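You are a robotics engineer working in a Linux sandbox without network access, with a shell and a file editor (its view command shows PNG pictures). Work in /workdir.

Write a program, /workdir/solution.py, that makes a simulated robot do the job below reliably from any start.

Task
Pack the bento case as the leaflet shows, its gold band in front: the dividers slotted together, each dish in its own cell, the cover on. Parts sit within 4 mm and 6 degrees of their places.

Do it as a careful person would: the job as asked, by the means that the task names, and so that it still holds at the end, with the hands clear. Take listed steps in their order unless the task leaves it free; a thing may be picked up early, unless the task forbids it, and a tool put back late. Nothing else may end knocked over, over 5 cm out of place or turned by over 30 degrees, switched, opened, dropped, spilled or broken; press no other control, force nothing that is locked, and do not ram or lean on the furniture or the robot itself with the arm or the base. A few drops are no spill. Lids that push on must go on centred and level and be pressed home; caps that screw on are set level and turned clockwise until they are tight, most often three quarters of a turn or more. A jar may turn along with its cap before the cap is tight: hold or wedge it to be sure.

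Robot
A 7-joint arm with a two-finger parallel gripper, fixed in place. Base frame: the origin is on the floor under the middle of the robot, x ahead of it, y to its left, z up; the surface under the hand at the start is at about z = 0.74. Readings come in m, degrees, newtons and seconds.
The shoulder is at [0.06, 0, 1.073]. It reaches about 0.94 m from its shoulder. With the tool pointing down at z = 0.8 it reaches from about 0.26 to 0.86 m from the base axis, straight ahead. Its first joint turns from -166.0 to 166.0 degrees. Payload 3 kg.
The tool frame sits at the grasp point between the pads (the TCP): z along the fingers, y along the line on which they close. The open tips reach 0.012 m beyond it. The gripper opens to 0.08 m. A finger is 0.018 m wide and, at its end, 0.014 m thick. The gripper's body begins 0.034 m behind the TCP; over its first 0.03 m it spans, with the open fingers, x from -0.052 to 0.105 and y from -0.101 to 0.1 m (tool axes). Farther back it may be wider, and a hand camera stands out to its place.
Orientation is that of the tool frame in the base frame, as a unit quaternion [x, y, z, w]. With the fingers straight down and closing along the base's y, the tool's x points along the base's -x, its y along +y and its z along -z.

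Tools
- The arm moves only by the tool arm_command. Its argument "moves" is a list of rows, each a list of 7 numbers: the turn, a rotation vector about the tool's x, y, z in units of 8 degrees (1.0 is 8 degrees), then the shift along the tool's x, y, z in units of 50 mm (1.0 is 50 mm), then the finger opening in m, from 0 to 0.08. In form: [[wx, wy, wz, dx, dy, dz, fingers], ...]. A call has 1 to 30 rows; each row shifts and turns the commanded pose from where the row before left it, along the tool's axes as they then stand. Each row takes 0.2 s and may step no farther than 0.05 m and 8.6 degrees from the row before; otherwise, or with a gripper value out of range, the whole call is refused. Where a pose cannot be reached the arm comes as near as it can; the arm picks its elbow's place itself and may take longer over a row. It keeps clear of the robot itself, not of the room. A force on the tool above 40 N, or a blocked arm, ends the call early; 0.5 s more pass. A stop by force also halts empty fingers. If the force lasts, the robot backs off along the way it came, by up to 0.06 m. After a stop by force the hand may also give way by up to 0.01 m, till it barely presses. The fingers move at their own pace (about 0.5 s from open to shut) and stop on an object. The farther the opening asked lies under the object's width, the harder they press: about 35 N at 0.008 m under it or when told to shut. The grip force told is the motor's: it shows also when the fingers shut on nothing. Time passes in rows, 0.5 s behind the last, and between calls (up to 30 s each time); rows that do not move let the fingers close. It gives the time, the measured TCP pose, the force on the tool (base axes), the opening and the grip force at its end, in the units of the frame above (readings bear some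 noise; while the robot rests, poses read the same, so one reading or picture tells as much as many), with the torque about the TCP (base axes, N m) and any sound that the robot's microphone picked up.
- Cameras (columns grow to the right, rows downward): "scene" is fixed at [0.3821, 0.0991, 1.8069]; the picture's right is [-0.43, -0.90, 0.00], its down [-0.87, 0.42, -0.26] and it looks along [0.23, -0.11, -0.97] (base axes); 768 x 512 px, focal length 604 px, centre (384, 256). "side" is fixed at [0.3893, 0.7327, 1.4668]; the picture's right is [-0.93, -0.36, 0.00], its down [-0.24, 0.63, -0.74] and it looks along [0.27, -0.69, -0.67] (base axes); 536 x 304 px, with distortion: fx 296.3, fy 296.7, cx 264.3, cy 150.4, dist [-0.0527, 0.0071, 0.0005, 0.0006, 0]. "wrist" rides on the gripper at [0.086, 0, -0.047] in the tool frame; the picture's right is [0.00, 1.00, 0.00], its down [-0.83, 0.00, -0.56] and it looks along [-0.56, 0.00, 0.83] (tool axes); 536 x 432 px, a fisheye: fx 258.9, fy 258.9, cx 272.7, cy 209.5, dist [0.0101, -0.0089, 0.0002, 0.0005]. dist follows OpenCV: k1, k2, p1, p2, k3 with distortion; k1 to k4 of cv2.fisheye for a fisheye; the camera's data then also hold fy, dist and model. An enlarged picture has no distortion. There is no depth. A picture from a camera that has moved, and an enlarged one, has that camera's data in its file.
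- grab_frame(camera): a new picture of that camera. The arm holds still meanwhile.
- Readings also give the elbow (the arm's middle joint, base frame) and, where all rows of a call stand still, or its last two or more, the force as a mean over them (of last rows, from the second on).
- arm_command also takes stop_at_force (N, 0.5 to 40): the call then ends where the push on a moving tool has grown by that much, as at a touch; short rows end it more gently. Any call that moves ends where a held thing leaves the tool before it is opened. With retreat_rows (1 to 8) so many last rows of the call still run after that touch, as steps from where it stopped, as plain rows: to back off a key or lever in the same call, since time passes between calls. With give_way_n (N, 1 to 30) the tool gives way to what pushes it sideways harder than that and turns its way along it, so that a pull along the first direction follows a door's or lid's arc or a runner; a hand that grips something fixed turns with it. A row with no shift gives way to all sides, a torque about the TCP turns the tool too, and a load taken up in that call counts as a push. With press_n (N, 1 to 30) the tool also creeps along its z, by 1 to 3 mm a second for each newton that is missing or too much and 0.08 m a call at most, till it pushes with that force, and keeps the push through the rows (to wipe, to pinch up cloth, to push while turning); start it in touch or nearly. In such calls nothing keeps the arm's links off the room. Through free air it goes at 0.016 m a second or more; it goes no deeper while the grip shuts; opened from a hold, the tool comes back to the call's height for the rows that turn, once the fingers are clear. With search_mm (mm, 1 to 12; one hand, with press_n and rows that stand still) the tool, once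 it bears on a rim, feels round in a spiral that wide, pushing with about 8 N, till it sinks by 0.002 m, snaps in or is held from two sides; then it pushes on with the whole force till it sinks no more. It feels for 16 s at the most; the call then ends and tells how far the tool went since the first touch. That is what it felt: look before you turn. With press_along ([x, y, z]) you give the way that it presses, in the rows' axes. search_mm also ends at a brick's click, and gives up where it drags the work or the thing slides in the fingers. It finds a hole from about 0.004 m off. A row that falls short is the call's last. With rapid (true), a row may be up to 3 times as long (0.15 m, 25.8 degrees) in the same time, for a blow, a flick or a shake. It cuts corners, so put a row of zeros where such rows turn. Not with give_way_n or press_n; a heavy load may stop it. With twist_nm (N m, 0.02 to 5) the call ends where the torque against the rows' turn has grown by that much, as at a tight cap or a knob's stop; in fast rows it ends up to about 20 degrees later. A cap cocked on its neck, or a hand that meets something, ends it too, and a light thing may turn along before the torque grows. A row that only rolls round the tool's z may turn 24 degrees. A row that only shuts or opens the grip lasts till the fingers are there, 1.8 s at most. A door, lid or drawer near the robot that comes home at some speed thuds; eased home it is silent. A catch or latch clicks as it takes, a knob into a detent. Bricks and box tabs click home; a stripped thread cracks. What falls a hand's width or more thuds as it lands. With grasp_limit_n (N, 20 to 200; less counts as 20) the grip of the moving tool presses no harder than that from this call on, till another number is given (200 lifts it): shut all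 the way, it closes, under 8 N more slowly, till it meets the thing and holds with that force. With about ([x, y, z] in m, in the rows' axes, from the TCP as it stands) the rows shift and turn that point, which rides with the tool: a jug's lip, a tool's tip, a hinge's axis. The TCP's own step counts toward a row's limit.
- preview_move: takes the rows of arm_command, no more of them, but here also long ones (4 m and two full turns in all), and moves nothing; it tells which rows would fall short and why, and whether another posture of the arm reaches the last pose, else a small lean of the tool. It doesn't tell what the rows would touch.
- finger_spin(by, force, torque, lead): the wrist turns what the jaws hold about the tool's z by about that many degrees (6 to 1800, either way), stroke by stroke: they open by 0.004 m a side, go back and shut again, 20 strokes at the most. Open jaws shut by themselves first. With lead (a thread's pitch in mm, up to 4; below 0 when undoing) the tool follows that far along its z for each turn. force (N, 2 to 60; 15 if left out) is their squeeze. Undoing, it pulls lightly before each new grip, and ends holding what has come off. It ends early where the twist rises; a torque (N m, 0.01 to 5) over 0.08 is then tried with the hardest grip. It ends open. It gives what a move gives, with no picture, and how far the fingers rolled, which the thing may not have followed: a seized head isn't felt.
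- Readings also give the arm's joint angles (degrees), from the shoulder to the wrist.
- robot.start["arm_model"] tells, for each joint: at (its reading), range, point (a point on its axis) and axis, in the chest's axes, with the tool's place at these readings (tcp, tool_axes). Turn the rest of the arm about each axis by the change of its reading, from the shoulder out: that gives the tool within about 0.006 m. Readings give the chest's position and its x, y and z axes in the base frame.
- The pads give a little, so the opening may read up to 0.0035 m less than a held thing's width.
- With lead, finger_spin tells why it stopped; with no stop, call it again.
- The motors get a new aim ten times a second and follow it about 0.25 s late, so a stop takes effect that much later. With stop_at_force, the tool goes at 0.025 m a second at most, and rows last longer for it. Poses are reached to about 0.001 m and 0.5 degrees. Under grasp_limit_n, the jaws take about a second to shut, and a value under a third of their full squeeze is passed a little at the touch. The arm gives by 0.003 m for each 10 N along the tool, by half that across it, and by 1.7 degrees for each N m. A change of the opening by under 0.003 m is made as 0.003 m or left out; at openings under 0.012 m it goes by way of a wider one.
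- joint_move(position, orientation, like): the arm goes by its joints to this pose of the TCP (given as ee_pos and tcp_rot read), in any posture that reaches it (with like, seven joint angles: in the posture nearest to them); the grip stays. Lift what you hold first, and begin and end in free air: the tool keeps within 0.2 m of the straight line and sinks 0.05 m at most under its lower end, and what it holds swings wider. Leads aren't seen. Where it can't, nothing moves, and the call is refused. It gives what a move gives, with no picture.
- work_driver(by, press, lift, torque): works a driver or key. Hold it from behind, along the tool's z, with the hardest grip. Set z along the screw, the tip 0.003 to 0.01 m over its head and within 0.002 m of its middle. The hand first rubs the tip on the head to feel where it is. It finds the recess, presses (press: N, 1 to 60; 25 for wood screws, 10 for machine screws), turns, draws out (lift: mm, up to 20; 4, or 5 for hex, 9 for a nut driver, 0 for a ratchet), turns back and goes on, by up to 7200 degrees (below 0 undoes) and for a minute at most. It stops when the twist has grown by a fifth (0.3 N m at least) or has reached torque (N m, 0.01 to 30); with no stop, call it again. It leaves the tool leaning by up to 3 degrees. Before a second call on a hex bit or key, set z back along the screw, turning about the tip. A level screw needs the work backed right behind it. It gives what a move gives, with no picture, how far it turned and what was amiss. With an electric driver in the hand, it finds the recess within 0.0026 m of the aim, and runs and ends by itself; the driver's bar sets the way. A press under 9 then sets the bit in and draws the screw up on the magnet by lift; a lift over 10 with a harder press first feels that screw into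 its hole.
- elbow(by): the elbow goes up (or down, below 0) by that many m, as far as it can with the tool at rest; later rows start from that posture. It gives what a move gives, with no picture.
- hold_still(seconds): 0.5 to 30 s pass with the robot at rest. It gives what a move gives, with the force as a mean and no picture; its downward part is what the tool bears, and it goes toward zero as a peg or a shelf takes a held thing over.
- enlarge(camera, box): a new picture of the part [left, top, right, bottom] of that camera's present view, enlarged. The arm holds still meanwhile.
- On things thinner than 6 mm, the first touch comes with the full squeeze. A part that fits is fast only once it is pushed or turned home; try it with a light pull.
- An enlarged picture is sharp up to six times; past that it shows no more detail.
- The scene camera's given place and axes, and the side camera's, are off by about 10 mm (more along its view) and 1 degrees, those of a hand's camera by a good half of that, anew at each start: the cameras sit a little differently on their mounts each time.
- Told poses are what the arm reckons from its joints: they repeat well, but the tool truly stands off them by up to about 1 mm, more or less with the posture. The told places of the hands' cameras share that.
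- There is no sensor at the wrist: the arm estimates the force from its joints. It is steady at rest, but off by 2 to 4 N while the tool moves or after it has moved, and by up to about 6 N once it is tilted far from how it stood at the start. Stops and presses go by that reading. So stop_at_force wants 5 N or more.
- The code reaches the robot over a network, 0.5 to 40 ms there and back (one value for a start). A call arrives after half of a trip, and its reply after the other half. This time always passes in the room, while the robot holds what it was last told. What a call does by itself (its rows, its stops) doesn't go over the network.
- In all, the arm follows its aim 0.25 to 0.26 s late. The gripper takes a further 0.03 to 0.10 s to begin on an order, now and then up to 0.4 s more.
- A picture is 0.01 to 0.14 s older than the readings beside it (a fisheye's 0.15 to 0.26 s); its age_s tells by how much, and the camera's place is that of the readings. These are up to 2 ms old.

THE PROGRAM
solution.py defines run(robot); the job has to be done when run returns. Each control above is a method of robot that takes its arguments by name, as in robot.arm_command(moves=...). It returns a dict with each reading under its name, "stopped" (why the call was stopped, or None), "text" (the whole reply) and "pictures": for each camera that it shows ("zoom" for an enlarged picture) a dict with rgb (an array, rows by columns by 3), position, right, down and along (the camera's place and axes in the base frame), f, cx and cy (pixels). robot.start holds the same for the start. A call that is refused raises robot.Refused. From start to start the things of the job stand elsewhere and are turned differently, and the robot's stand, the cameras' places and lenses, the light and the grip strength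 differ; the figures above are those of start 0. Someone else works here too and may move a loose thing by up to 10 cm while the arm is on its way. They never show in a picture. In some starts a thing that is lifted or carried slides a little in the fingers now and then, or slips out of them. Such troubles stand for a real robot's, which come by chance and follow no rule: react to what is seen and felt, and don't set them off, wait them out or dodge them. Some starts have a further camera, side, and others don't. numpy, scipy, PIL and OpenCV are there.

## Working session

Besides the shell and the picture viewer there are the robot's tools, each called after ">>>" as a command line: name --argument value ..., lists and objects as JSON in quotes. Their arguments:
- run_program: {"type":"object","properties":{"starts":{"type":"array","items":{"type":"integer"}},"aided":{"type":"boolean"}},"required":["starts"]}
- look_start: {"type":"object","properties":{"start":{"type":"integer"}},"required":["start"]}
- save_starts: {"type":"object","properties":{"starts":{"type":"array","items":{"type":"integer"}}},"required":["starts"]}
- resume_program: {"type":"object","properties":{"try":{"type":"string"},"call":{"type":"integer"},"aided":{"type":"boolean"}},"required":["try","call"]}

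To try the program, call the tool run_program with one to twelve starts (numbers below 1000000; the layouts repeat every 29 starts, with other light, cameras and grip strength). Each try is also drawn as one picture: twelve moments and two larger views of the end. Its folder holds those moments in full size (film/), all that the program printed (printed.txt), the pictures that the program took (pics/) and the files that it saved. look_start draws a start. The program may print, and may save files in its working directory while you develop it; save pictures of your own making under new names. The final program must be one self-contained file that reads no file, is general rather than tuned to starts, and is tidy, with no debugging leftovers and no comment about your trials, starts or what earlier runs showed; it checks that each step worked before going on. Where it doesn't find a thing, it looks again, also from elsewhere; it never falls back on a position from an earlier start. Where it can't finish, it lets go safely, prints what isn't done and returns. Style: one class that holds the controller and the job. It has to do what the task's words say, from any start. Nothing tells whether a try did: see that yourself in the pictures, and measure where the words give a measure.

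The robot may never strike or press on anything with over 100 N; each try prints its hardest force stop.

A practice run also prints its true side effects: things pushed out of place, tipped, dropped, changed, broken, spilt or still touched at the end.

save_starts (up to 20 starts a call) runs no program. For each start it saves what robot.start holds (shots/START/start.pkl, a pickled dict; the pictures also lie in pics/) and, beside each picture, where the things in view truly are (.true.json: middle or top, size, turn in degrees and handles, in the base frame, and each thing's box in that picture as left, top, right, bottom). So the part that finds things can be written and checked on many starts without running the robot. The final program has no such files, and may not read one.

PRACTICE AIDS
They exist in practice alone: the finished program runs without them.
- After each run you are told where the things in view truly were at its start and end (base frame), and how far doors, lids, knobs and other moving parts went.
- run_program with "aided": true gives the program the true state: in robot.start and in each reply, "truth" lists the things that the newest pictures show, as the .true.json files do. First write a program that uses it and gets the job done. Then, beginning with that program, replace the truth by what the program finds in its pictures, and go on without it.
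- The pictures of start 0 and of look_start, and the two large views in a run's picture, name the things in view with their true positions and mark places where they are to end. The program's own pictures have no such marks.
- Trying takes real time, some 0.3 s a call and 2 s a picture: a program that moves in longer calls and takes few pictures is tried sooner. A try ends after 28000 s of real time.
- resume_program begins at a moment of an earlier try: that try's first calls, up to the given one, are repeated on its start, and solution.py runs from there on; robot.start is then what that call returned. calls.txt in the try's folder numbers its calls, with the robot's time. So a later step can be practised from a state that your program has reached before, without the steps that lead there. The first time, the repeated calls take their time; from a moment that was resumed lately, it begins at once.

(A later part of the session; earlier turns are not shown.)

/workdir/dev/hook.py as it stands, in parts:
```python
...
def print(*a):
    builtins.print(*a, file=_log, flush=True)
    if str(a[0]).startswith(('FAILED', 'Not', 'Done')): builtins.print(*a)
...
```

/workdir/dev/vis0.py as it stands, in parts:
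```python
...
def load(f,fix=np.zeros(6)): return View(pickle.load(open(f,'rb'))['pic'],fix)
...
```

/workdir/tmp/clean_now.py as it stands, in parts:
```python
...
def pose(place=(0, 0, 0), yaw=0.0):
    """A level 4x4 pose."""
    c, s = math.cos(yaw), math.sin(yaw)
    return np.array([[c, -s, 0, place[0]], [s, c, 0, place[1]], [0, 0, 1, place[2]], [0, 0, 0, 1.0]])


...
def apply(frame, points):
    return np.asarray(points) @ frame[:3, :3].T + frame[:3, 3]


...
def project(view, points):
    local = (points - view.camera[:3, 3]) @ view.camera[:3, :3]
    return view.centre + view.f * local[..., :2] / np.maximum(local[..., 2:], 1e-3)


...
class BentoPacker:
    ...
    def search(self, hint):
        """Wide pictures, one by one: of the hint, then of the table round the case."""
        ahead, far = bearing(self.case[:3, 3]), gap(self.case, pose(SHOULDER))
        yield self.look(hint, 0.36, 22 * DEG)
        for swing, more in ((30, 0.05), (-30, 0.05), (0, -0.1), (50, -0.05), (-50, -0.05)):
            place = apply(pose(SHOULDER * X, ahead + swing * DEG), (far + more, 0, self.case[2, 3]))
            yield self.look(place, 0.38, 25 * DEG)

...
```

>>> run_program --starts '[171,177,178,179,180,181,182,183,184,185,186,187]' --aided true

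```text
start 171: the program ran to its end; ended at 508 s after 345 calls; force stops 0; side effects: none; picture: runs/044_start171/film.png
truly, at the start (base frame, m): bento case middle [0.652, -0.045, 0.756], turned -90.0 degrees; long green divider middle [0.683, 0.352, 0.761], turned -1.0 degrees; short pale divider middle [0.684, 0.406, 0.761], turned -1.0 degrees; long green divider middle [0.683, 0.325, 0.761], turned -1.0 degrees; short pale divider middle [0.684, 0.379, 0.761], turned -1.0 degrees; clear cover middle [0.68, 0.191, 0.79], turned -91.0 degrees; blue omelette dish middle [0.675, -0.408, 0.764], turned -90.0 degrees; yellow black bean dish middle [0.749, -0.252, 0.764], turned -90.0 degrees; green radish dish middle [0.601, -0.33, 0.764], turned -90.0 degrees; teal carrot dish middle [0.749, -0.408, 0.764], turned -90.0 degrees; purple knotweed dish middle [0.601, -0.252, 0.764], turned -90.0 degrees; white pork dish middle [0.749, -0.33, 0.764], turned -90.0 degrees; pink soy bean dish middle [0.601, -0.408, 0.764], turned -90.0 degrees; brown rice dish middle [0.675, -0.252, 0.764], turned -90.0 degrees; orange plum dish middle [0.675, -0.33, 0.764], turned -90.0 degrees
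truly, at the end (base frame, m): bento case middle [0.653, -0.047, 0.756], turned -90.0 degrees; long green divider middle [0.682, -0.047, 0.76], turned 90.0 degrees; short pale divider middle [0.654, -0.077, 0.76], turned 0.0 degrees; long green divider middle [0.626, -0.047, 0.76], turned 90.0 degrees; short pale divider middle [0.654, -0.016, 0.76], turned 0.0 degrees; clear cover middle [0.654, -0.047, 0.789], turned -90.0 degrees; blue omelette dish middle [0.71, 0.014, 0.77], turned -91.0 degrees; yellow black bean dish middle [0.71, -0.047, 0.77], turned -91.0 degrees; green radish dish middle [0.71, -0.108, 0.77], turned -90.0 degrees; teal carrot dish middle [0.654, 0.013, 0.77], turned -90.0 degrees; purple knotweed dish middle [0.654, -0.046, 0.77], turned -89.0 degrees; white pork dish middle [0.653, -0.108, 0.77], turned -90.0 degrees; pink soy bean dish middle [0.598, 0.014, 0.77], turned -89.0 degrees; brown rice dish middle [0.597, -0.047, 0.77], turned -91.0 degrees; orange plum dish middle [0.598, -0.109, 0.77], turned -90.0 degrees; bento leaflet middle [0.944, -0.046, 0.873], turned -87.0 degrees
Done: the bento case is packed.

start 177: the program ran to its end; ended at 497 s after 346 calls; force stops 0; side effects: none; picture: runs/044_start177/film.png
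truly, at the start (base frame, m): bento case middle [0.604, -0.008, 0.756], turned -91.0 degrees; long green divider middle [0.615, 0.396, 0.761], turned -2.0 degrees; short pale divider middle [0.617, 0.449, 0.761], turned -2.0 degrees; long green divider middle [0.614, 0.369, 0.761], turned -2.0 degrees; short pale divider middle [0.616, 0.422, 0.761], turned -2.0 degrees; clear cover middle [0.609, 0.235, 0.79], turned -92.0 degrees; blue omelette dish middle [0.617, -0.361, 0.764], turned -82.0 degrees; yellow black bean dish middle [0.668, -0.196, 0.764], turned -82.0 degrees; green radish dish middle [0.533, -0.294, 0.764], turned -82.0 degrees; teal carrot dish middle [0.69, -0.351, 0.764], turned -82.0 degrees; purple knotweed dish middle [0.522, -0.217, 0.764], turned -82.0 degrees; white pork dish middle [0.679, -0.274, 0.764], turned -82.0 degrees; pink soy bean dish middle [0.544, -0.372, 0.764], turned -82.0 degrees; brown rice dish middle [0.595, -0.207, 0.764], turned -82.0 degrees; orange plum dish middle [0.606, -0.284, 0.764], turned -82.0 degrees; square steel tray middle [0.606, -0.284, 0.75], turned -82.0 degrees
truly, at the end (base frame, m): bento case middle [0.607, -0.009, 0.756], turned -91.0 degrees; long green divider middle [0.579, -0.009, 0.76], turned 89.0 degrees; short pale divider middle [0.607, -0.04, 0.76], turned -1.0 degrees; long green divider middle [0.636, -0.01, 0.76], turned 89.0 degrees; short pale divider middle [0.608, 0.022, 0.76], turned -1.0 degrees; clear cover middle [0.607, -0.008, 0.789], turned -91.0 degrees; blue omelette dish middle [0.665, 0.051, 0.77], turned -92.0 degrees; yellow black bean dish middle [0.664, -0.01, 0.77], turned -92.0 degrees; green radish dish middle [0.663, -0.071, 0.77], turned -91.0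 degrees; teal carrot dish middle [0.608, 0.052, 0.77], turned -91.0 degrees; purple knotweed dish middle [0.608, -0.008, 0.77], turned -89.0 degrees; white pork dish middle [0.606, -0.07, 0.77], turned -91.0 degrees; pink soy bean dish middle [0.552, 0.053, 0.77], turned -91.0 degrees; brown rice dish middle [0.551, -0.008, 0.77], turned -90.0 degrees; orange plum dish middle [0.55, -0.07, 0.77], turned -91.0 degrees; bento leaflet middle [0.872, -0.009, 0.873], turned -90.0 degrees
Done: the bento case is packed.

start 178: the program ran to its end; ended at 523 s after 358 calls; force stops 0; side effects: none; picture: runs/044_start178/film.png
truly, at the start (base frame, m): bento case middle [0.523, 0.456, 0.756], turned -45.0 degrees; long green divider middle [0.24, 0.735, 0.761], turned 44.0 degrees; short pale divider middle [0.203, 0.774, 0.761], turned 44.0 degrees; long green divider middle [0.259, 0.715, 0.761], turned 44.0 degrees; short pale divider middle [0.222, 0.754, 0.761], turned 44.0 degrees; clear cover middle [0.352, 0.619, 0.79], turned -46.0 degrees; blue omelette dish middle [0.79, 0.216, 0.764], turned -52.0 degrees; yellow black bean dish middle [0.751, 0.384, 0.764], turned -52.0 degrees; green radish dish middle [0.683, 0.231, 0.764], turned -52.0 degrees; teal carrot dish middle [0.848, 0.262, 0.764], turned -52.0 degrees; purple knotweed dish middle [0.635, 0.292, 0.764], turned -52.0 degrees; white pork dish middle [0.799, 0.323, 0.764], turned -52.0 degrees; pink soy bean dish middle [0.732, 0.17, 0.764], turned -52.0 degrees; brown rice dish middle [0.693, 0.338, 0.764], turned -52.0 degrees; orange plum dish middle [0.741, 0.277, 0.764], turned -52.0 degrees
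truly, at the end (base frame, m): bento case middle [0.528, 0.458, 0.756], turned -45.0 degrees; long green divider middle [0.548, 0.478, 0.76], turned 136.0 degrees; short pale divider middle [0.55, 0.437, 0.76], turned 45.0 degrees; long green divider middle [0.508, 0.438, 0.76], turned 136.0 degrees; short pale divider middle [0.505, 0.479, 0.76], turned 45.0 degrees; clear cover middle [0.528, 0.458, 0.789], turned -45.0 degrees; blue omelette dish middle [0.524, 0.541, 0.77], turned -45.0 degrees; yellow black bean dish middle [0.568, 0.499, 0.77], turned -45.0 degrees; green radish dish middle [0.611, 0.455, 0.77], turned -43.0 degrees; teal carrot dish middle [0.486, 0.5, 0.77], turned -45.0 degrees; purple knotweed dish middle [0.528, 0.458, 0.77], turned -44.0 degrees; white pork dish middle [0.572, 0.415, 0.77], turned -46.0 degrees; pink soy bean dish middle [0.446, 0.46, 0.77], turned -44.0 degrees; brown rice dish middle [0.489, 0.418, 0.77], turned -44.0 degrees; orange plum dish middle [0.533, 0.375, 0.77], turned -44.0 degrees; bento leaflet middle [0.724, 0.67, 0.873], turned -49.0 degrees
Done: the bento case is packed.

start 179: the program ran to its end; ended at 512 s after 359 calls; force stops 0; side effects: none; picture: runs/044_start179/film.png
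truly, at the start (base frame, m): bento case middle [0.613, -0.115, 0.756], turned -88.0 degrees; long green divider middle [0.609, 0.298, 0.761], turned -5.0 degrees; short pale divider middle [0.614, 0.352, 0.761], turned -5.0 degrees; long green divider middle [0.607, 0.271, 0.761], turned -5.0 degrees; short pale divider middle [0.612, 0.325, 0.761], turned -5.0 degrees; clear cover middle [0.594, 0.138, 0.79], turned -95.0 degrees; blue omelette dish middle [0.602, -0.467, 0.764], turned -95.0 degrees; yellow black bean dish middle [0.69, -0.318, 0.764], turned -95.0 degrees; green radish dish middle [0.535, -0.382, 0.764], turned -95.0 degrees; teal carrot dish middle [0.676, -0.474, 0.764], turned -95.0 degrees; purple knotweed dish middle [0.542, -0.305, 0.764], turned -95.0 degrees; white pork dish middle [0.683, -0.396, 0.764], turned -95.0 degrees; pink soy bean dish middle [0.528, -0.46, 0.764], turned -95.0 degrees; brown rice dish middle [0.616, -0.311, 0.764], turned -95.0 degrees; orange plum dish middle [0.609, -0.389, 0.764], turned -95.0 degrees; divider board middle [0.6, 0.203, 0.749], turned -95.0 degrees
truly, at the end (base frame, m): bento case middle [0.614, -0.117, 0.756], turned -88.0 degrees; long green divider middle [0.586, -0.118, 0.76], turned 92.0 degrees; short pale divider middle [0.615, -0.147, 0.76], turned 2.0 degrees; long green divider middle [0.643, -0.116, 0.76], turned 92.0 degrees; short pale divider middle [0.614, -0.086, 0.76], turned 2.0 degrees; clear cover middle [0.615, -0.117, 0.789], turned -88.0 degrees; blue omelette dish middle [0.67, -0.055, 0.77], turned -87.0 degrees; yellow black bean dish middle [0.671, -0.115, 0.77], turned -89.0 degrees; green radish dish middle [0.672, -0.176, 0.77], turned -87.0 degrees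; teal carrot dish middle [0.613, -0.056, 0.77], turned -88.0 degrees; purple knotweed dish middle [0.615, -0.116, 0.77], turned -87.0 degrees; white pork dish middle [0.617, -0.178, 0.77], turned -87.0 degrees; pink soy bean dish middle [0.557, -0.057, 0.77], turned -87.0 degrees; brown rice dish middle [0.559, -0.12, 0.77], turned -88.0 degrees; orange plum dish middle [0.56, -0.179, 0.77], turned -88.0 degrees; bento leaflet middle [0.898, -0.078, 0.873], turned -89.0 degrees
Done: the bento case is packed.

start 180: the program ran to its end; ended at 528 s after 370 calls; force stops 0; side effects: none; picture: runs/044_start180/film.png
truly, at the start (base frame, m): bento case middle [0.615, -0.159, 0.756], turned -87.0 degrees; long green divider middle [0.646, 0.248, 0.761], turned 0.0 degrees; short pale divider middle [0.646, 0.302, 0.761], turned 0.0 degrees; long green divider middle [0.646, 0.221, 0.761], turned 0.0 degrees; short pale divider middle [0.646, 0.275, 0.761], turned 0.0 degrees; clear cover middle [0.645, 0.087, 0.79], turned -90.0 degrees; blue omelette dish middle [0.626, -0.514, 0.764], turned -89.0 degrees; yellow black bean dish middle [0.698, -0.357, 0.764], turned -89.0 degrees; green radish dish middle [0.551, -0.437, 0.764], turned -89.0 degrees; teal carrot dish middle [0.7, -0.513, 0.764], turned -89.0 degrees; purple knotweed dish middle [0.55, -0.359, 0.764], turned -89.0 degrees; white pork dish middle [0.699, -0.435, 0.764], turned -89.0 degrees; pink soy bean dish middle [0.552, -0.515, 0.764], turned -89.0 degrees; brown rice dish middle [0.624, -0.358, 0.764], turned -89.0 degrees; orange plum dish middle [0.625, -0.436, 0.764], turned -89.0 degrees
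truly, at the end (base frame, m): bento case middle [0.618, -0.162, 0.756], turned -87.0 degrees; long green divider middle [0.59, -0.164, 0.76], turned 93.0 degrees; short pale divider middle [0.617, -0.131, 0.76], turned 3.0 degrees; long green divider middle [0.646, -0.161, 0.76], turned 93.0 degrees; short pale divider middle [0.619, -0.192, 0.76], turned 3.0 degrees; clear cover middle [0.619, -0.163, 0.789], turned -87.0 degrees; blue omelette dish middle [0.672, -0.099, 0.77], turned -88.0 degrees; yellow black bean dish middle [0.675, -0.16, 0.77], turned -87.0 degrees; green radish dish middle [0.676, -0.221, 0.77], turned -85.0 degrees; teal carrot dish middle [0.615, -0.101, 0.77], turned -88.0 degrees; purple knotweed dish middle [0.618, -0.163, 0.77], turned -88.0 degrees; white pork dish middle [0.621, -0.225, 0.77], turned -88.0 degrees; pink soy bean dish middle [0.559, -0.105, 0.77], turned -88.0 degrees; brown rice dish middle [0.562, -0.165, 0.77], turned -88.0 degrees; orange plum dish middle [0.564, -0.226, 0.77], turned -87.0 degrees; bento leaflet middle [0.87, -0.123, 0.873], turned -90.0 degrees
Done: the bento case is packed.

start 181: the program ran to its end; ended at 511 s after 347 calls; force stops 0; side effects: none; picture: runs/044_start181/film.png
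truly, at the start (base frame, m): bento case middle [0.595, -0.108, 0.756], turned -87.0 degrees; long green divider middle [0.615, 0.301, 0.761], turned 0.0 degrees; short pale divider middle [0.615, 0.355, 0.761], turned 0.0 degrees; long green divider middle [0.615, 0.274, 0.761], turned 0.0 degrees; short pale divider middle [0.615, 0.328, 0.761], turned 0.0 degrees; clear cover middle [0.615, 0.14, 0.79], turned -90.0 degrees; blue omelette dish middle [0.62, -0.477, 0.764], turned -90.0 degrees; yellow black bean dish middle [0.693, -0.32, 0.764], turned -90.0 degrees; green radish dish middle [0.545, -0.399, 0.764], turned -90.0 degrees; teal carrot dish middle [0.694, -0.476, 0.764], turned -90.0 degrees; purple knotweed dish middle [0.545, -0.321, 0.764], turned -90.0 degrees; white pork dish middle [0.693, -0.398, 0.764], turned -90.0 degrees; pink soy bean dish middle [0.546, -0.477, 0.764], turned -90.0 degrees; brown rice dish middle [0.619, -0.321, 0.764], turned -90.0 degrees; orange plum dish middle [0.619, -0.399, 0.764], turned -90.0 degrees; divider board middle [0.615, 0.205, 0.749], turned -90.0 degrees
truly, at the end (base frame, m): bento case middle [0.598, -0.111, 0.756], turned -87.0 degrees; long green divider middle [0.57, -0.113, 0.76], turned 93.0 degrees; short pale divider middle [0.597, -0.08, 0.76], turned 3.0 degrees; long green divider middle [0.626, -0.11, 0.76], turned 93.0 degrees; short pale divider middle [0.6, -0.142, 0.76], turned 3.0 degrees; clear cover middle [0.598, -0.112, 0.789], turned -87.0 degrees; blue omelette dish middle [0.652, -0.047, 0.77], turned -88.0 degrees; yellow black bean dish middle [0.655, -0.109, 0.77], turned -88.0 degrees; green radish dish middle [0.658, -0.17, 0.77], turned -88.0 degrees; teal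 carrot dish middle [0.596, -0.05, 0.77], turned -88.0 degrees; purple knotweed dish middle [0.599, -0.111, 0.77], turned -87.0 degrees; white pork dish middle [0.601, -0.173, 0.77], turned -88.0 degrees; pink soy bean dish middle [0.54, -0.053, 0.77], turned -88.0 degrees; brown rice dish middle [0.543, -0.114, 0.77], turned -87.0 degrees; orange plum dish middle [0.544, -0.175, 0.77], turned -87.0 degrees; bento leaflet middle [0.899, -0.119, 0.873], turned -91.0 degrees
Done: the bento case is packed.

start 182: the program ran to its end; ended at 519 s after 357 calls; force stops 0; side effects: none; picture: runs/044_start182/film.png
truly, at the start (base frame, m): bento case middle [0.644, 0.002, 0.756], turned -94.0 degrees; long green divider middle [0.647, 0.404, 0.761], turned 2.0 degrees; short pale divider middle [0.645, 0.458, 0.761], turned 2.0 degrees; long green divider middle [0.648, 0.377, 0.761], turned 2.0 degrees; short pale divider middle [0.646, 0.431, 0.761], turned 2.0 degrees; clear cover middle [0.654, 0.243, 0.79], turned -88.0 degrees; blue omelette dish middle [0.685, -0.37, 0.764], turned -74.0 degrees; yellow black bean dish middle [0.712, -0.2, 0.764], turned -74.0 degrees; green radish dish middle [0.592, -0.316, 0.764], turned -74.0 degrees; teal carrot dish middle [0.756, -0.349, 0.764], turned -74.0 degrees; purple knotweed dish middle [0.57, -0.241, 0.764], turned -74.0 degrees; white pork dish middle [0.734, -0.274, 0.764], turned -74.0 degrees; pink soy bean dish middle [0.614, -0.391, 0.764], turned -74.0 degrees; brown rice dish middle [0.641, -0.22, 0.764], turned -74.0 degrees; orange plum dish middle [0.663, -0.295, 0.764], turned -74.0 degrees; divider board middle [0.651, 0.308, 0.749], turned -88.0 degrees
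truly, at the end (base frame, m): bento case middle [0.647, -0.001, 0.756], turned -95.0 degrees; long green divider middle [0.619, 0.001, 0.76], turned 85.0 degrees; short pale divider middle [0.645, -0.032, 0.76], turned -5.0 degrees; long green divider middle [0.675, -0.004, 0.76], turned 85.0 degrees; short pale divider middle [0.65, 0.029, 0.76], turned -5.0 degrees; clear cover middle [0.646, -0.002, 0.789], turned -95.0 degrees; blue omelette dish middle [0.708, 0.054, 0.77], turned -96.0 degrees; yellow black bean dish middle [0.703, -0.006, 0.77], turned -95.0 degrees; green radish dish middle [0.697, -0.067, 0.77], turned -96.0 degrees; teal carrot dish middle [0.651, 0.059, 0.77], turned -95.0 degrees; purple knotweed dish middle [0.647, -0.001, 0.77], turned -94.0 degrees; white pork dish middle [0.64, -0.063, 0.77], turned -95.0 degrees; pink soy bean dish middle [0.597, 0.063, 0.77], turned -96.0 degrees; brown rice dish middle [0.592, 0.004, 0.77], turned -94.0 degrees; orange plum dish middle [0.587, -0.059, 0.77], turned -95.0 degrees; bento leaflet middle [0.94, -0.013, 0.873], turned -91.0 degrees
Done: the bento case is packed.

start 183: the program ran to its end; ended at 501 s after 346 calls; force stops 0; side effects: none; picture: runs/044_start183/film.png
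truly, at the start (base frame, m): bento case middle [0.611, -0.117, 0.756], turned -87.0 degrees; long green divider middle [0.615, 0.293, 0.761], turned -4.0 degrees; short pale divider middle [0.619, 0.347, 0.761], turned -4.0 degrees; long green divider middle [0.613, 0.266, 0.761], turned -4.0 degrees; short pale divider middle [0.617, 0.32, 0.761], turned -4.0 degrees; clear cover middle [0.605, 0.133, 0.79], turned -94.0 degrees; blue omelette dish middle [0.625, -0.458, 0.764], turned -90.0 degrees; yellow black bean dish middle [0.699, -0.302, 0.764], turned -90.0 degrees; green radish dish middle [0.551, -0.38, 0.764], turned -90.0 degrees; teal carrot dish middle [0.699, -0.458, 0.764], turned -90.0 degrees; purple knotweed dish middle [0.551, -0.302, 0.764], turned -90.0 degrees; white pork dish middle [0.699, -0.38, 0.764], turned -90.0 degrees; pink soy bean dish middle [0.551, -0.458, 0.764], turned -90.0 degrees; brown rice dish middle [0.625, -0.302, 0.764], turned -90.0 degrees; orange plum dish middle [0.625, -0.38, 0.764], turned -90.0 degrees
truly, at the end (base frame, m): bento case middle [0.613, -0.121, 0.756], turned -86.0 degrees; long green divider middle [0.585, -0.122, 0.76], turned 94.0 degrees; short pale divider middle [0.615, -0.151, 0.76], turned 4.0 degrees; long green divider middle [0.641, -0.119, 0.76], turned 94.0 degrees; short pale divider middle [0.612, -0.09, 0.76], turned 4.0 degrees; clear cover middle [0.614, -0.12, 0.789], turned -87.0 degrees; blue omelette dish middle [0.667, -0.056, 0.77], turned -87.0 degrees; yellow black bean dish middle [0.67, -0.117, 0.77], turned -87.0 degrees; green radish dish middle [0.674, -0.179, 0.77], turned -86.0 degrees; teal carrot dish middle [0.611, -0.061, 0.77], turned -87.0 degrees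; purple knotweed dish middle [0.613, -0.121, 0.77], turned -87.0 degrees; white pork dish middle [0.618, -0.182, 0.77], turned -86.0 degrees; pink soy bean dish middle [0.554, -0.063, 0.77], turned -87.0 degrees; brown rice dish middle [0.558, -0.124, 0.77], turned -86.0 degrees; orange plum dish middle [0.561, -0.185, 0.77], turned -87.0 degrees; bento leaflet middle [0.868, -0.121, 0.873], turned -89.0 degrees
Done: the bento case is packed.

start 184: the program ran to its end; ended at 496 s after 344 calls; force stops 0; side effects: none; picture: runs/044_start184/film.png
truly, at the start (base frame, m): bento case middle [0.62, 0.005, 0.756], turned -90.0 degrees; long green divider middle [0.593, 0.403, 0.761], turned 0.0 degrees; short pale divider middle [0.593, 0.457, 0.761], turned 0.0 degrees; long green divider middle [0.593, 0.376, 0.761], turned 0.0 degrees; short pale divider middle [0.593, 0.43, 0.761], turned 0.0 degrees; clear cover middle [0.593, 0.242, 0.79], turned -90.0 degrees; blue omelette dish middle [0.612, -0.375, 0.764], turned -94.0 degrees; yellow black bean dish middle [0.697, -0.225, 0.764], turned -94.0 degrees; green radish dish middle [0.544, -0.292, 0.764], turned -94.0 degrees; teal carrot dish middle [0.686, -0.38, 0.764], turned -94.0 degrees; purple knotweed dish middle [0.549, -0.215, 0.764], turned -94.0 degrees; white pork dish middle [0.691, -0.302, 0.764], turned -94.0 degrees; pink soy bean dish middle [0.538, -0.37, 0.764], turned -94.0 degrees; brown rice dish middle [0.623, -0.22, 0.764], turned -94.0 degrees; orange plum dish middle [0.617, -0.297, 0.764], turned -94.0 degrees; divider board middle [0.593, 0.307, 0.749], turned -90.0 degrees
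truly, at the end (base frame, m): bento case middle [0.621, 0.003, 0.756], turned -90.0 degrees; long green divider middle [0.593, 0.003, 0.76], turned 90.0 degrees; short pale divider middle [0.622, -0.027, 0.76], turned 0.0 degrees; long green divider middle [0.65, 0.004, 0.76], turned 90.0 degrees; short pale divider middle [0.621, 0.034, 0.76], turned 0.0 degrees; clear cover middle [0.622, 0.004, 0.789], turned -90.0 degrees; blue omelette dish middle [0.678, 0.064, 0.77], turned -88.0 degrees; yellow black bean dish middle [0.678, 0.003, 0.77], turned -90.0 degrees; green radish dish middle [0.679, -0.058, 0.77], turned -89.0 degrees; teal carrot dish middle [0.621, 0.063, 0.77], turned -90.0 degrees; purple knotweed dish middle [0.622, 0.003, 0.77], turned -90.0 degrees; white pork dish middle [0.622, -0.058, 0.77], turned -89.0 degrees; pink soy bean dish middle [0.566, 0.063, 0.77], turned -90.0 degrees; brown rice dish middle [0.566, 0.002, 0.77], turned -90.0 degrees; orange plum dish middle [0.566, -0.059, 0.77], turned -89.0 degrees; bento leaflet middle [0.884, -0.011, 0.873], turned -92.0 degrees
Done: the bento case is packed.

start 185: the program ran to its end; ended at 555 s after 382 calls; force stops 0; side effects: none; picture: runs/044_start185/film.png
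truly, at the start (base frame, m): bento case middle [0.507, 0.493, 0.756], turned -46.0 degrees; long green divider middle [0.222, 0.782, 0.761], turned 41.0 degrees; short pale divider middle [0.186, 0.823, 0.761], turned 41.0 degrees; long green divider middle [0.24, 0.762, 0.761], turned 41.0 degrees; short pale divider middle [0.204, 0.802, 0.761], turned 41.0 degrees; clear cover middle [0.328, 0.661, 0.79], turned -49.0 degrees; blue omelette dish middle [0.76, 0.255, 0.764], turned -48.0 degrees; yellow black bean dish middle [0.711, 0.421, 0.764], turned -48.0 degrees; green radish dish middle [0.653, 0.264, 0.764], turned -48.0 degrees; teal carrot dish middle [0.815, 0.305, 0.764], turned -48.0 degrees; purple knotweed dish middle [0.601, 0.322, 0.764], turned -48.0 degrees; white pork dish middle [0.763, 0.363, 0.764], turned -48.0 degrees; pink soy bean dish middle [0.705, 0.206, 0.764], turned -48.0 degrees; brown rice dish middle [0.656, 0.372, 0.764], turned -48.0 degrees; orange plum dish middle [0.708, 0.314, 0.764], turned -48.0 degrees
truly, at the end (base frame, m): bento case middle [0.511, 0.492, 0.756], turned -45.0 degrees; long green divider middle [0.491, 0.472, 0.76], turned 135.0 degrees; short pale divider middle [0.532, 0.47, 0.76], turned 45.0 degrees; long green divider middle [0.531, 0.511, 0.76], turned 135.0 degrees; short pale divider middle [0.489, 0.513, 0.76], turned 45.0 degrees; clear cover middle [0.511, 0.493, 0.789], turned -46.0 degrees; blue omelette dish middle [0.509, 0.575, 0.77], turned -45.0 degrees; yellow black bean dish middle [0.551, 0.532, 0.77], turned -46.0 degrees; green radish dish middle [0.595, 0.488, 0.77], turned -45.0 degrees; teal carrot dish middle [0.468, 0.535, 0.77], turned -45.0 degrees; purple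 knotweed dish middle [0.511, 0.491, 0.77], turned -46.0 degrees; white pork dish middle [0.553, 0.449, 0.77], turned -46.0 degrees; pink soy bean dish middle [0.428, 0.496, 0.77], turned -46.0 degrees; brown rice dish middle [0.471, 0.453, 0.77], turned -45.0 degrees; orange plum dish middle [0.514, 0.408, 0.77], turned -45.0 degrees; bento leaflet middle [0.709, 0.664, 0.873], turned -46.0 degrees
Done: the bento case is packed.

start 186: the program ran to its end; ended at 617 s after 411 calls; force stops 0; side effects: none; picture: runs/044_start186/film.png
truly, at the start (base frame, m): bento case middle [0.644, -0.051, 0.756], turned -93.0 degrees; long green divider middle [0.68, 0.354, 0.761], turned 4.0 degrees; short pale divider middle [0.677, 0.408, 0.761], turned 4.0 degrees; long green divider middle [0.682, 0.327, 0.761], turned 4.0 degrees; short pale divider middle [0.678, 0.381, 0.761], turned 4.0 degrees; clear cover middle [0.691, 0.193, 0.79], turned -86.0 degrees; blue omelette dish middle [0.684, -0.412, 0.764], turned -76.0 degrees; yellow black bean dish middle [0.718, -0.243, 0.764], turned -76.0 degrees; green radish dish middle [0.594, -0.355, 0.764], turned -76.0 degrees; teal carrot dish middle [0.756, -0.394, 0.764], turned -76.0 degrees; purple knotweed dish middle [0.575, -0.279, 0.764], turned -76.0 degrees; white pork dish middle [0.737, -0.319, 0.764], turned -76.0 degrees; pink soy bean dish middle [0.613, -0.43, 0.764], turned -76.0 degrees; brown rice dish middle [0.647, -0.261, 0.764], turned -76.0 degrees; orange plum dish middle [0.666, -0.337, 0.764], turned -76.0 degrees; divider board middle [0.687, 0.258, 0.749], turned -86.0 degrees
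truly, at the end (base frame, m): bento case middle [0.645, -0.052, 0.756], turned -93.0 degrees; long green divider middle [0.617, -0.05, 0.76], turned 87.0 degrees; short pale divider middle [0.644, -0.082, 0.76], turned -3.0 degrees; long green divider middle [0.673, -0.053, 0.76], turned 87.0 degrees; short pale divider middle [0.646, -0.021, 0.76], turned -2.0 degrees; clear cover middle [0.645, -0.051, 0.789], turned -92.0 degrees; blue omelette dish middle [0.705, 0.007, 0.77], turned -91.0 degrees; yellow black bean dish middle [0.702, -0.054, 0.77], turned -92.0 degrees; green radish dish middle [0.7, -0.116, 0.77], turned -92.0 degrees; teal carrot dish middle [0.649, 0.01, 0.77], turned -92.0 degrees; purple knotweed dish middle [0.647, -0.051, 0.77], turned -93.0 degrees; white pork dish middle [0.644, -0.112, 0.77], turned 87.0 degrees; pink soy bean dish middle [0.593, 0.012, 0.77], turned -93.0 degrees; brown rice dish middle [0.591, -0.048, 0.77], turned -92.0 degrees; orange plum dish middle [0.587, -0.11, 0.77], turned -93.0 degrees; bento leaflet middle [0.935, -0.055, 0.873], turned -90.0 degrees
Done: the bento case is packed.

start 187: the program ran to its end; ended at 518 s after 357 calls; force stops 0; side effects: none; picture: runs/044_start187/film.png
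truly, at the start (base frame, m): bento case middle [0.561, 0.397, 0.756], turned -50.0 degrees; long green divider middle [0.285, 0.699, 0.761], turned 46.0 degrees; short pale divider middle [0.246, 0.736, 0.761], turned 46.0 degrees; long green divider middle [0.305, 0.68, 0.761], turned 46.0 degrees; short pale divider middle [0.265, 0.717, 0.761], turned 46.0 degrees; clear cover middle [0.402, 0.588, 0.79], turned -44.0 degrees; blue omelette dish middle [0.833, 0.178, 0.764], turned -43.0 degrees; yellow black bean dish middle [0.77, 0.338, 0.764], turned -43.0 degrees; green radish dish middle [0.726, 0.177, 0.764], turned -43.0 degrees; teal carrot dish middle [0.884, 0.232, 0.764], turned -43.0 degrees; purple knotweed dish middle [0.669, 0.23, 0.764], turned -43.0 degrees; white pork dish middle [0.827, 0.285, 0.764], turned -43.0 degrees; pink soy bean dish middle [0.783, 0.124, 0.764], turned -43.0 degrees; brown rice dish middle [0.719, 0.284, 0.764], turned -43.0 degrees; orange plum dish middle [0.776, 0.231, 0.764], turned -43.0 degrees; divider board middle [0.355, 0.633, 0.749], turned -44.0 degrees
truly, at the end (base frame, m): bento case middle [0.563, 0.397, 0.756], turned -50.0 degrees; long green divider middle [0.541, 0.378, 0.76], turned 130.0 degrees; short pale divider middle [0.583, 0.374, 0.76], turned 40.0 degrees; long green divider middle [0.584, 0.415, 0.76], turned 130.0 degrees; short pale divider middle [0.543, 0.42, 0.76], turned 40.0 degrees; clear cover middle [0.562, 0.397, 0.789], turned -49.0 degrees; blue omelette dish middle [0.566, 0.479, 0.77], turned -50.0 degrees; yellow black bean dish middle [0.607, 0.433, 0.77], turned -50.0 degrees; green radish dish middle [0.645, 0.386, 0.77], turned -50.0 degrees; teal carrot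 dish middle [0.524, 0.443, 0.77], turned -49.0 degrees; purple knotweed dish middle [0.563, 0.396, 0.77], turned -50.0 degrees; white pork dish middle [0.602, 0.35, 0.77], turned -50.0 degrees; pink soy bean dish middle [0.481, 0.407, 0.77], turned -50.0 degrees; brown rice dish middle [0.521, 0.361, 0.77], turned -50.0 degrees; orange plum dish middle [0.561, 0.314, 0.77], turned -50.0 degrees; bento leaflet middle [0.742, 0.663, 0.873], turned -52.0 degrees
Done: the bento case is packed.
```

```bash
cd /workdir && python dev/sm.py 044 | grep -vE "^  (proud|packed|aside)"
```

```text
== 044_start171 ['Done: the bento case is packed.'] t 505
  true dishes 9 max 1.4 yaw [] div z [4.0, 4.0, 4.0, 4.0] cover [[0.0, 1.0, 33.0, 0.0, 0.0]]
== 044_start177 ['Done: the bento case is packed.'] t 494
  true dishes 9 max 1.4 yaw [] div z [4.0, 4.0, 4.0, 4.0] cover [[-1.0, -0.0, 33.0, 0.0, 0.0]]
== 044_start178 ['Done: the bento case is packed.'] t 520
  true dishes 9 max 2.2 yaw [] div z [4.0, 4.0, 4.0, 4.0] cover [[0.0, 0.0, 33.0, 0.0, 0.0]]
== 044_start179 ['Done: the bento case is packed.'] t 509
     [435] SLIPPED [0.6764, -0.4743, 0.8109]
  true dishes 9 max 2.2 yaw [] div z [4.0, 4.0, 4.0, 4.0] cover [[0.0, 1.0, 33.0, 0.0, 0.0]]
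== 044_start180 ['Done: the bento case is packed.'] t 526
     [326] MISSED 0.0 28.8
     [395] SLIPPED [0.6255, -0.5151, 0.8097]
  true dishes 9 max 2.0 yaw [] div z [4.0, 4.0, 4.0, 4.0] cover [[1.0, 1.0, 33.0, 0.0, 0.0]]
== 044_start181 ['Done: the bento case is packed.'] t 509
  true dishes 9 max 1.4 yaw [] div z [4.0, 4.0, 4.0, 4.0] cover [[1.0, -0.0, 33.0, 0.0, 0.0]]
== 044_start182 ['Done: the bento case is packed.'] t 516
     [436] MISSED 0.0 17.3
  true dishes 9 max 2.8 yaw [] div z [4.0, 4.0, 4.0, 4.0] cover [[1.0, -1.0, 33.0, 0.0, 0.0]]
== 044_start183 ['Done: the bento case is packed.'] t 499
  true dishes 9 max 3.0 yaw [] div z [4.0, 4.0, 4.0, 4.0] cover [[-1.0, 1.0, 33.0, -1.0, 0.0]]
== 044_start184 ['Done: the bento case is packed.'] t 494
  true dishes 9 max 2.0 yaw [] div z [4.0, 4.0, 4.0, 4.0] cover [[-1.0, 1.0, 33.0, 0.0, 0.0]]
== 044_start185 ['Done: the bento case is packed.'] t 552
     [418] MISSED 0.0 24.0
  true dishes 9 max 2.2 yaw [] div z [4.0, 4.0, 4.0, 4.0] cover [[-1.0, 1.0, 33.0, -1.0, 0.0]]
== 044_start186 ['Done: the bento case is packed.'] t 615
     [330] MISSED 0.0 29.8
     [431] SLIPPED [0.7389, -0.3179, 0.8166]
     [467] FALLEN white pork 0.6582 [0.6959, -0.2897, 0.7638] 90.69
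     [487] stroke -1.0 -0.3118 90.0 0.2888
     [500] stroke -45.0 23.0 0.0 -0.4748
  true dishes 9 max 2.2 yaw [-180.0] div z [4.0, 4.0, 4.0, 4.0] cover [[-1.0, -0.0, 33.0, 1.0, 0.0]]
== 044_start187 ['Done: the bento case is packed.'] t 516
  true dishes 9 max 2.2 yaw [] div z [4.0, 4.0, 4.0, 4.0] cover [[-1.0, -1.0, 33.0, 1.0, 0.0]]
```

```bash
cd /workdir && ls shots | tr '\n' ' '; ls shots/5 shots/5/pics; python - <<'E'
import json,glob
for f in sorted(glob.glob('shots/5/pics/*.true.json'))[:1]:
    d=json.load(open(f)); print(f); print(json.dumps(d)[:1500])
E
ls tmp | head -100 | tr '\n' ' '
```

```text
0 1 10 11 12 13 14 15 16 17 18 19 2 20 21 22 23 24 25 26 27 28 29 3 30 31 32 33 34 35 36 37 38 39 4 5 6 7 8 9 shots/5:
pics
start.pkl

shots/5/pics:
000_scene.json
000_scene.png
000_scene.true.json
000_side.json
000_side.png
000_side.true.json
000_wrist.json
000_wrist.png
000_wrist.true.json
shots/5/pics/000_scene.true.json
{"time_s": 0.0, "things": [{"name": "bento case", "centre": [0.613, -0.115, 0.756], "size": [0.21, 0.195, 0.032], "yaw": -88.0, "tilt": 0, "foot_top_z": [0.74, 0.772], "box": [279, 236, 410, 364]}, {"name": "long green divider", "centre": [0.609, 0.298, 0.761], "size": [0.186, 0.004, 0.024], "yaw": -5.0, "tilt": 0, "foot_top_z": [0.749, 0.773], "box": [471, 383, 533, 455]}, {"name": "short pale divider", "centre": [0.614, 0.352, 0.761], "size": [0.171, 0.004, 0.024], "yaw": -5.0, "tilt": 0, "foot_top_z": [0.749, 0.773], "box": [494, 404, 551, 471]}, {"name": "long green divider", "centre": [0.606, 0.272, 0.761], "size": [0.186, 0.004, 0.024], "yaw": -5.0, "tilt": 0, "foot_top_z": [0.749, 0.773], "box": [461, 374, 523, 445]}, {"name": "short pale divider", "centre": [0.612, 0.325, 0.761], "size": [0.171, 0.004, 0.024], "yaw": -5.0, "tilt": 0, "foot_top_z":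 [0.749, 0.773], "box": [484, 395, 541, 461]}, {"name": "clear cover", "centre": [0.594, 0.138, 0.79], "size": [0.205, 0.19, 0.082], "yaw": -95.0, "tilt": 0, "foot_top_z": [0.749, 0.831], "box": [378, 296, 515, 435]}, {"name": "blue omelette dish", "centre": [0.602, -0.467, 0.764], "size": [0.047, 0.047, 0.045], "yaw": -95.0, "tilt": 0, "foot_top_z": [0.741, 0.786], "box": [211, 184, 237, 209]}, {"name": "yellow black bean dish", "centre": [0.69, -0.318, 0.764], "size": [0.047, 0.047, 0.045], "yaw": -95.0, "tilt": 0, "foot_top_z": [0.741, 0.786], "box": [236, 255, 261, 279]}, {"name": "green radish dish", "centre": [0.535, -0
O.pkl O2.pkl S.pkl a.png acc.pkl b.png c.png clean.py clean_038.py clean_now.py fix3.npy m0.png m12.png m16.png m4.png m8.png mall.png old_geom.py src_bak_038 src_v1 
```

```bash
cd /workdir && python - <<'E'
import json,glob,cv2,numpy as np,pickle,os,sys
sys.path.insert(0,'tmp')
import clean_now as S
# leaflet crops from the wrist's calibration views of aided runs, one per layout
seen={}
for d in sorted(glob.glob('runs/04[0-4]_start*'))+sorted(glob.glob('runs/03[0-7]_start*')):
    n=int(d.split('start')[1].split('_')[0]) if d.split('start')[1].split('_')[0].isdigit() else None
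    if n is None or n%29 in seen: continue
    best=None
    for f in sorted(glob.glob(d+'/v00[1-9]_*.pkl')):
        v=pickle.load(open(f,'rb'))
        if not v.get('truth'): continue
        L=[t for t in v['truth'] if 'leaflet' in t['name']]
        if not L: continue
        b=L[0].get('box')
        if b is None: continue
        area=(b[2]-b[0])*(b[3]-b[1])
        if best is None or area>best[0]: best=(area,f,b)
    if best: seen[n%29]=best
print(len(seen),sorted(seen))
tiles=[]
for k in sorted(seen):
    a,f,b=seen[k]; v=pickle.load(open(f,'rb')); im=cv2.imdecode(v['rgb'],1)[...,::-1]
    if k==sorted(seen)[0]: print(im.shape,b)
    t=cv2.resize(im,(300,300)); cv2.putText(t,str(k),(5,20),0,.7,(0,0,255),2); tiles.append(t)
while len(tiles)%6: tiles.append(np.zeros((300,300,3),np.uint8))
cv2.imwrite('tmp/leaf.png',np.vstack([np.hstack(tiles[i:i+6]) for i in range(0,len(tiles),6)]))
E
```

```text
0 []Traceback (most recent call last):
  File "<stdin>", line 27, in <module>
    return _nx.concatenate(arrs, 0, dtype=dtype, casting=casting)
           ~~~~~~~~~~~~~~~^^^^^^^^^^^^^^^^^^^^^^^^^^^^^^^^^^^^^^^
ValueError: need at least one array to concatenate
```

```bash
cd /workdir && ls runs | sed 's/_start.*//' | uniq -c | tail -20 | tr '\n' ';'; ls runs/044_start171 | head -30 | tr '\n' ' '; python - <<'E'
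import pickle,glob
for f in sorted(glob.glob('runs/044_start171/v00*.pkl')):
    v=pickle.load(open(f,'rb')); print(f,[ (t['name'],t.get('box')) for t in v['truth'] or [] if 'leaf' in t['name']], len(v['truth'] or []))
E
```

```text
      2 025;      4 026;      1 027;      4 028;     10 029;     10 030;     12 031;      4 032;     12 033;      6 034;      6 035;      8 036;     12 037;     12 038;      2 039;      2 040;      2 041;      2 042;     12 043;     12 044;calls.txt film film.png log.txt pics printed.txt solution.py v001_cal.pkl v002_cal.pkl v003_cal.pkl v004_cal.pkl v005_cal.pkl v006_cal.pkl v007_cal.pkl v008_cal.pkl v009_green.pkl v010_green.pkl v011_green.pkl v012_green.pkl v013_green.pkl v014_green.pkl v015_green.pkl v016_green.pkl v017_green.pkl v018_green.pkl v019_green.pkl v020_green.pkl v021_pale.pkl v022_pale.pkl v023_pale.pkl runs/044_start171/v001_cal.pkl [] 15
runs/044_start171/v002_cal.pkl [('bento leaflet', None)] 16
runs/044_start171/v003_cal.pkl [('bento leaflet', None)] 16
runs/044_start171/v004_cal.pkl [] 16
runs/044_start171/v005_cal.pkl [('bento leaflet', None)] 16
runs/044_start171/v006_cal.pkl [('bento leaflet', None)] 16
runs/044_start171/v007_cal.pkl [] 16
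runs/044_start171/v008_cal.pkl [('bento leaflet', None)] 16
runs/044_start171/v009_green.pkl [] 16
```

```bash
cd /workdir && python - <<'E'
import json,glob,cv2,numpy as np,pickle,os,sys,re
from types import SimpleNamespace as NS
sys.path.insert(0,'tmp')
import clean_now as S
tiles={}
for d in sorted(glob.glob('runs/04[34]_start*'))+sorted(glob.glob('runs/03[0-7]_start*')):
    n=int(re.search(r'start(\d+)',d).group(1))
    if n%29 in tiles: continue
    f=d+'/v004_cal.pkl'
    best=None
    for f in sorted(glob.glob(d+'/v00[2-4]_cal.pkl')):
        v=pickle.load(open(f,'rb'))
        L=[t for t in v.get('truth') or [] if 'leaflet' in t['name']]
        if not L: continue
        view=NS(**v); im=cv2.imdecode(v['rgb'],1)
        fr=S.pose(L[0]['centre'],L[0]['yaw']*S.DEG)
        u,w=np.meshgrid(np.linspace(-.17,.17,340),np.linspace(.13,-.13,260))
        px=S.project(view,S.apply(fr,np.stack([u,0*u,w],-1))).astype(np.float32)
        t=cv2.remap(im,px[...,0],px[...,1],cv2.INTER_LINEAR)[...,::-1].copy()
        sc=(t.sum(-1)>0).mean()
        if best is None or sc>best[0]: best=(sc,t)
    if best:
        cv2.putText(best[1],str(n%29),(5,20),0,.7,(0,0,255),2); tiles[n%29]=best[1]
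print(len(tiles))
T=[tiles[k] for k in sorted(tiles)]
while len(T)%5: T.append(np.zeros_like(T[0]))
cv2.imwrite('tmp/leaf.png',np.vstack([np.hstack(T[i:i+5]) for i in range(0,len(T),5)]))
E
```

```text
23
```

View /workdir/tmp/leaf.png

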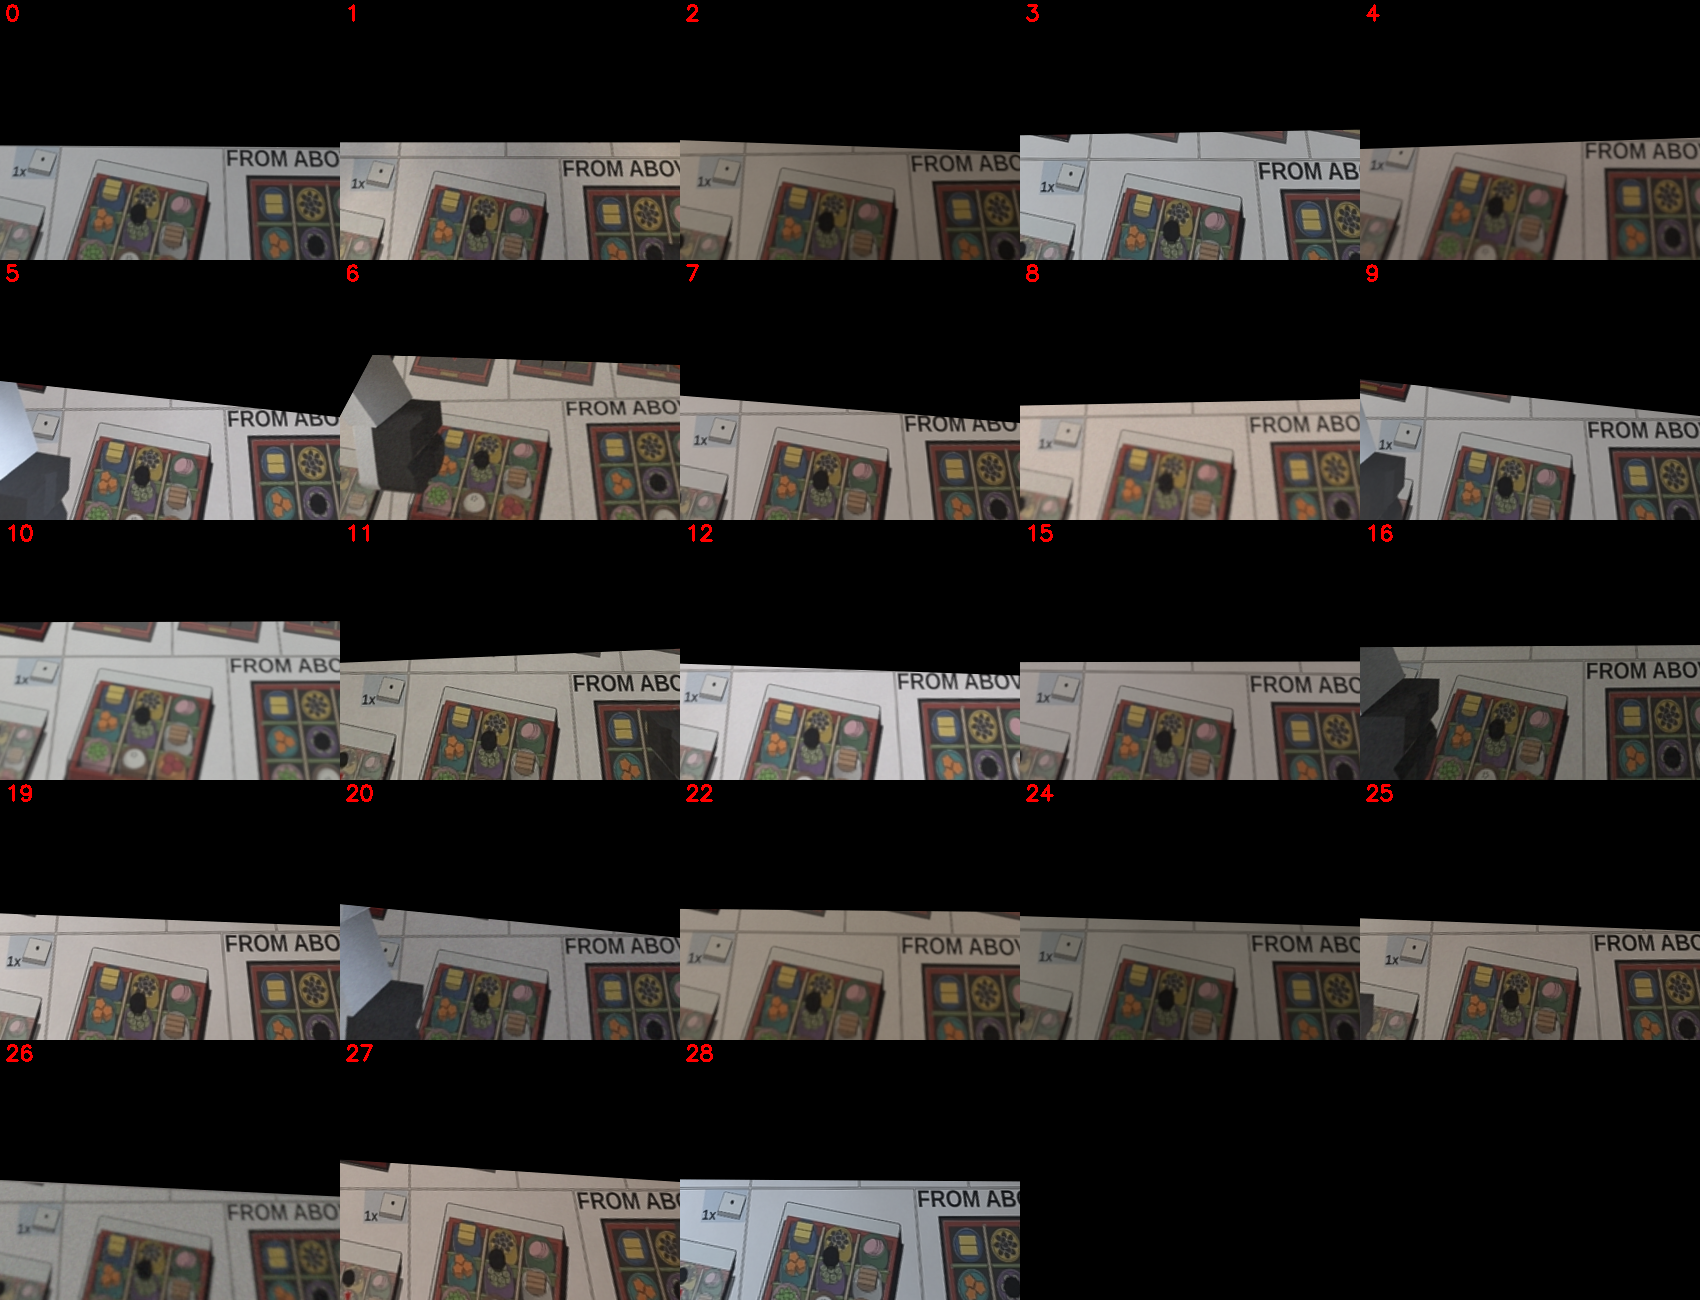

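```bash
cd /workdir && cp -r src tmp/src_bak_044 && grep -n "def survey_dishes" -A 20 src/d_dishes.py; cat dev/ed.py
```

```text
20:    def survey_dishes(self):
21-        """Finds the tray by its dishes, and the turn that they have in common."""
22-        self.opening = 0.08
23-        self.tray = pose(self.beside_case(-0.27), yaw_of(self.row()))
24-        for view in self.search(self.tray[:3, 3]):
25-            seen = self.see_dishes(view, aim_point(view, self.table), 0.3)
26-            turns = [wrap(pattern_yaw(view, name, self.dishes[name]) - yaw_of(self.tray))
27-                     for name in seen if DISHES[name][3] < 4 and name not in PATTERN_SLACK]
28-            if len(turns) > 2:
29-                middle = np.mean([self.dishes[name][:3, 3] for name in seen], 0)
30-                self.tray = pose(middle, yaw_of(self.tray) + np.median(turns))
31-                break
32-        self.dishes = {name: pose(dish[:3, 3], yaw_of(self.tray)) for name, dish in self.dishes.items()}
33-        self.note('dishes', len(self.dishes), yaw_of(self.tray) / DEG)
34-
35-    def find_dish(self, name):
36-        """Finds a dish again that is not where it was, and stands it up if it has fallen. False if that fails."""
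37-        hint = self.dishes.pop(name, self.tray)[:3, 3]
38-        self.opening = 0.08
39-        for view in self.search(hint):
40-            if name in self.see_dishes(view, aim_point(view, self.table), 0.3):
import glob
def sub(a,b,n=1):
    hits=[f for f in sorted(glob.glob('/workdir/src/*.py')) if a in open(f).read()]
    assert len(hits)==1,(hits,a)
    s=open(hits[0]).read(); assert n is None or s.count(a)==n,(s.count(a),a)
    open(hits[0],'w').write(s.replace(a,b))
def cut(a,b,new):
    hits=[f for f in sorted(glob.glob('/workdir/src/*.py')) if a in open(f).read()]
    assert len(hits)==1,(hits,a)
    s=open(hits[0]).read(); i=s.index(a); j=s.index(b,i+1) if b else len(s)
    open(hits[0],'w').write(s[:i]+new+s[j:])
```

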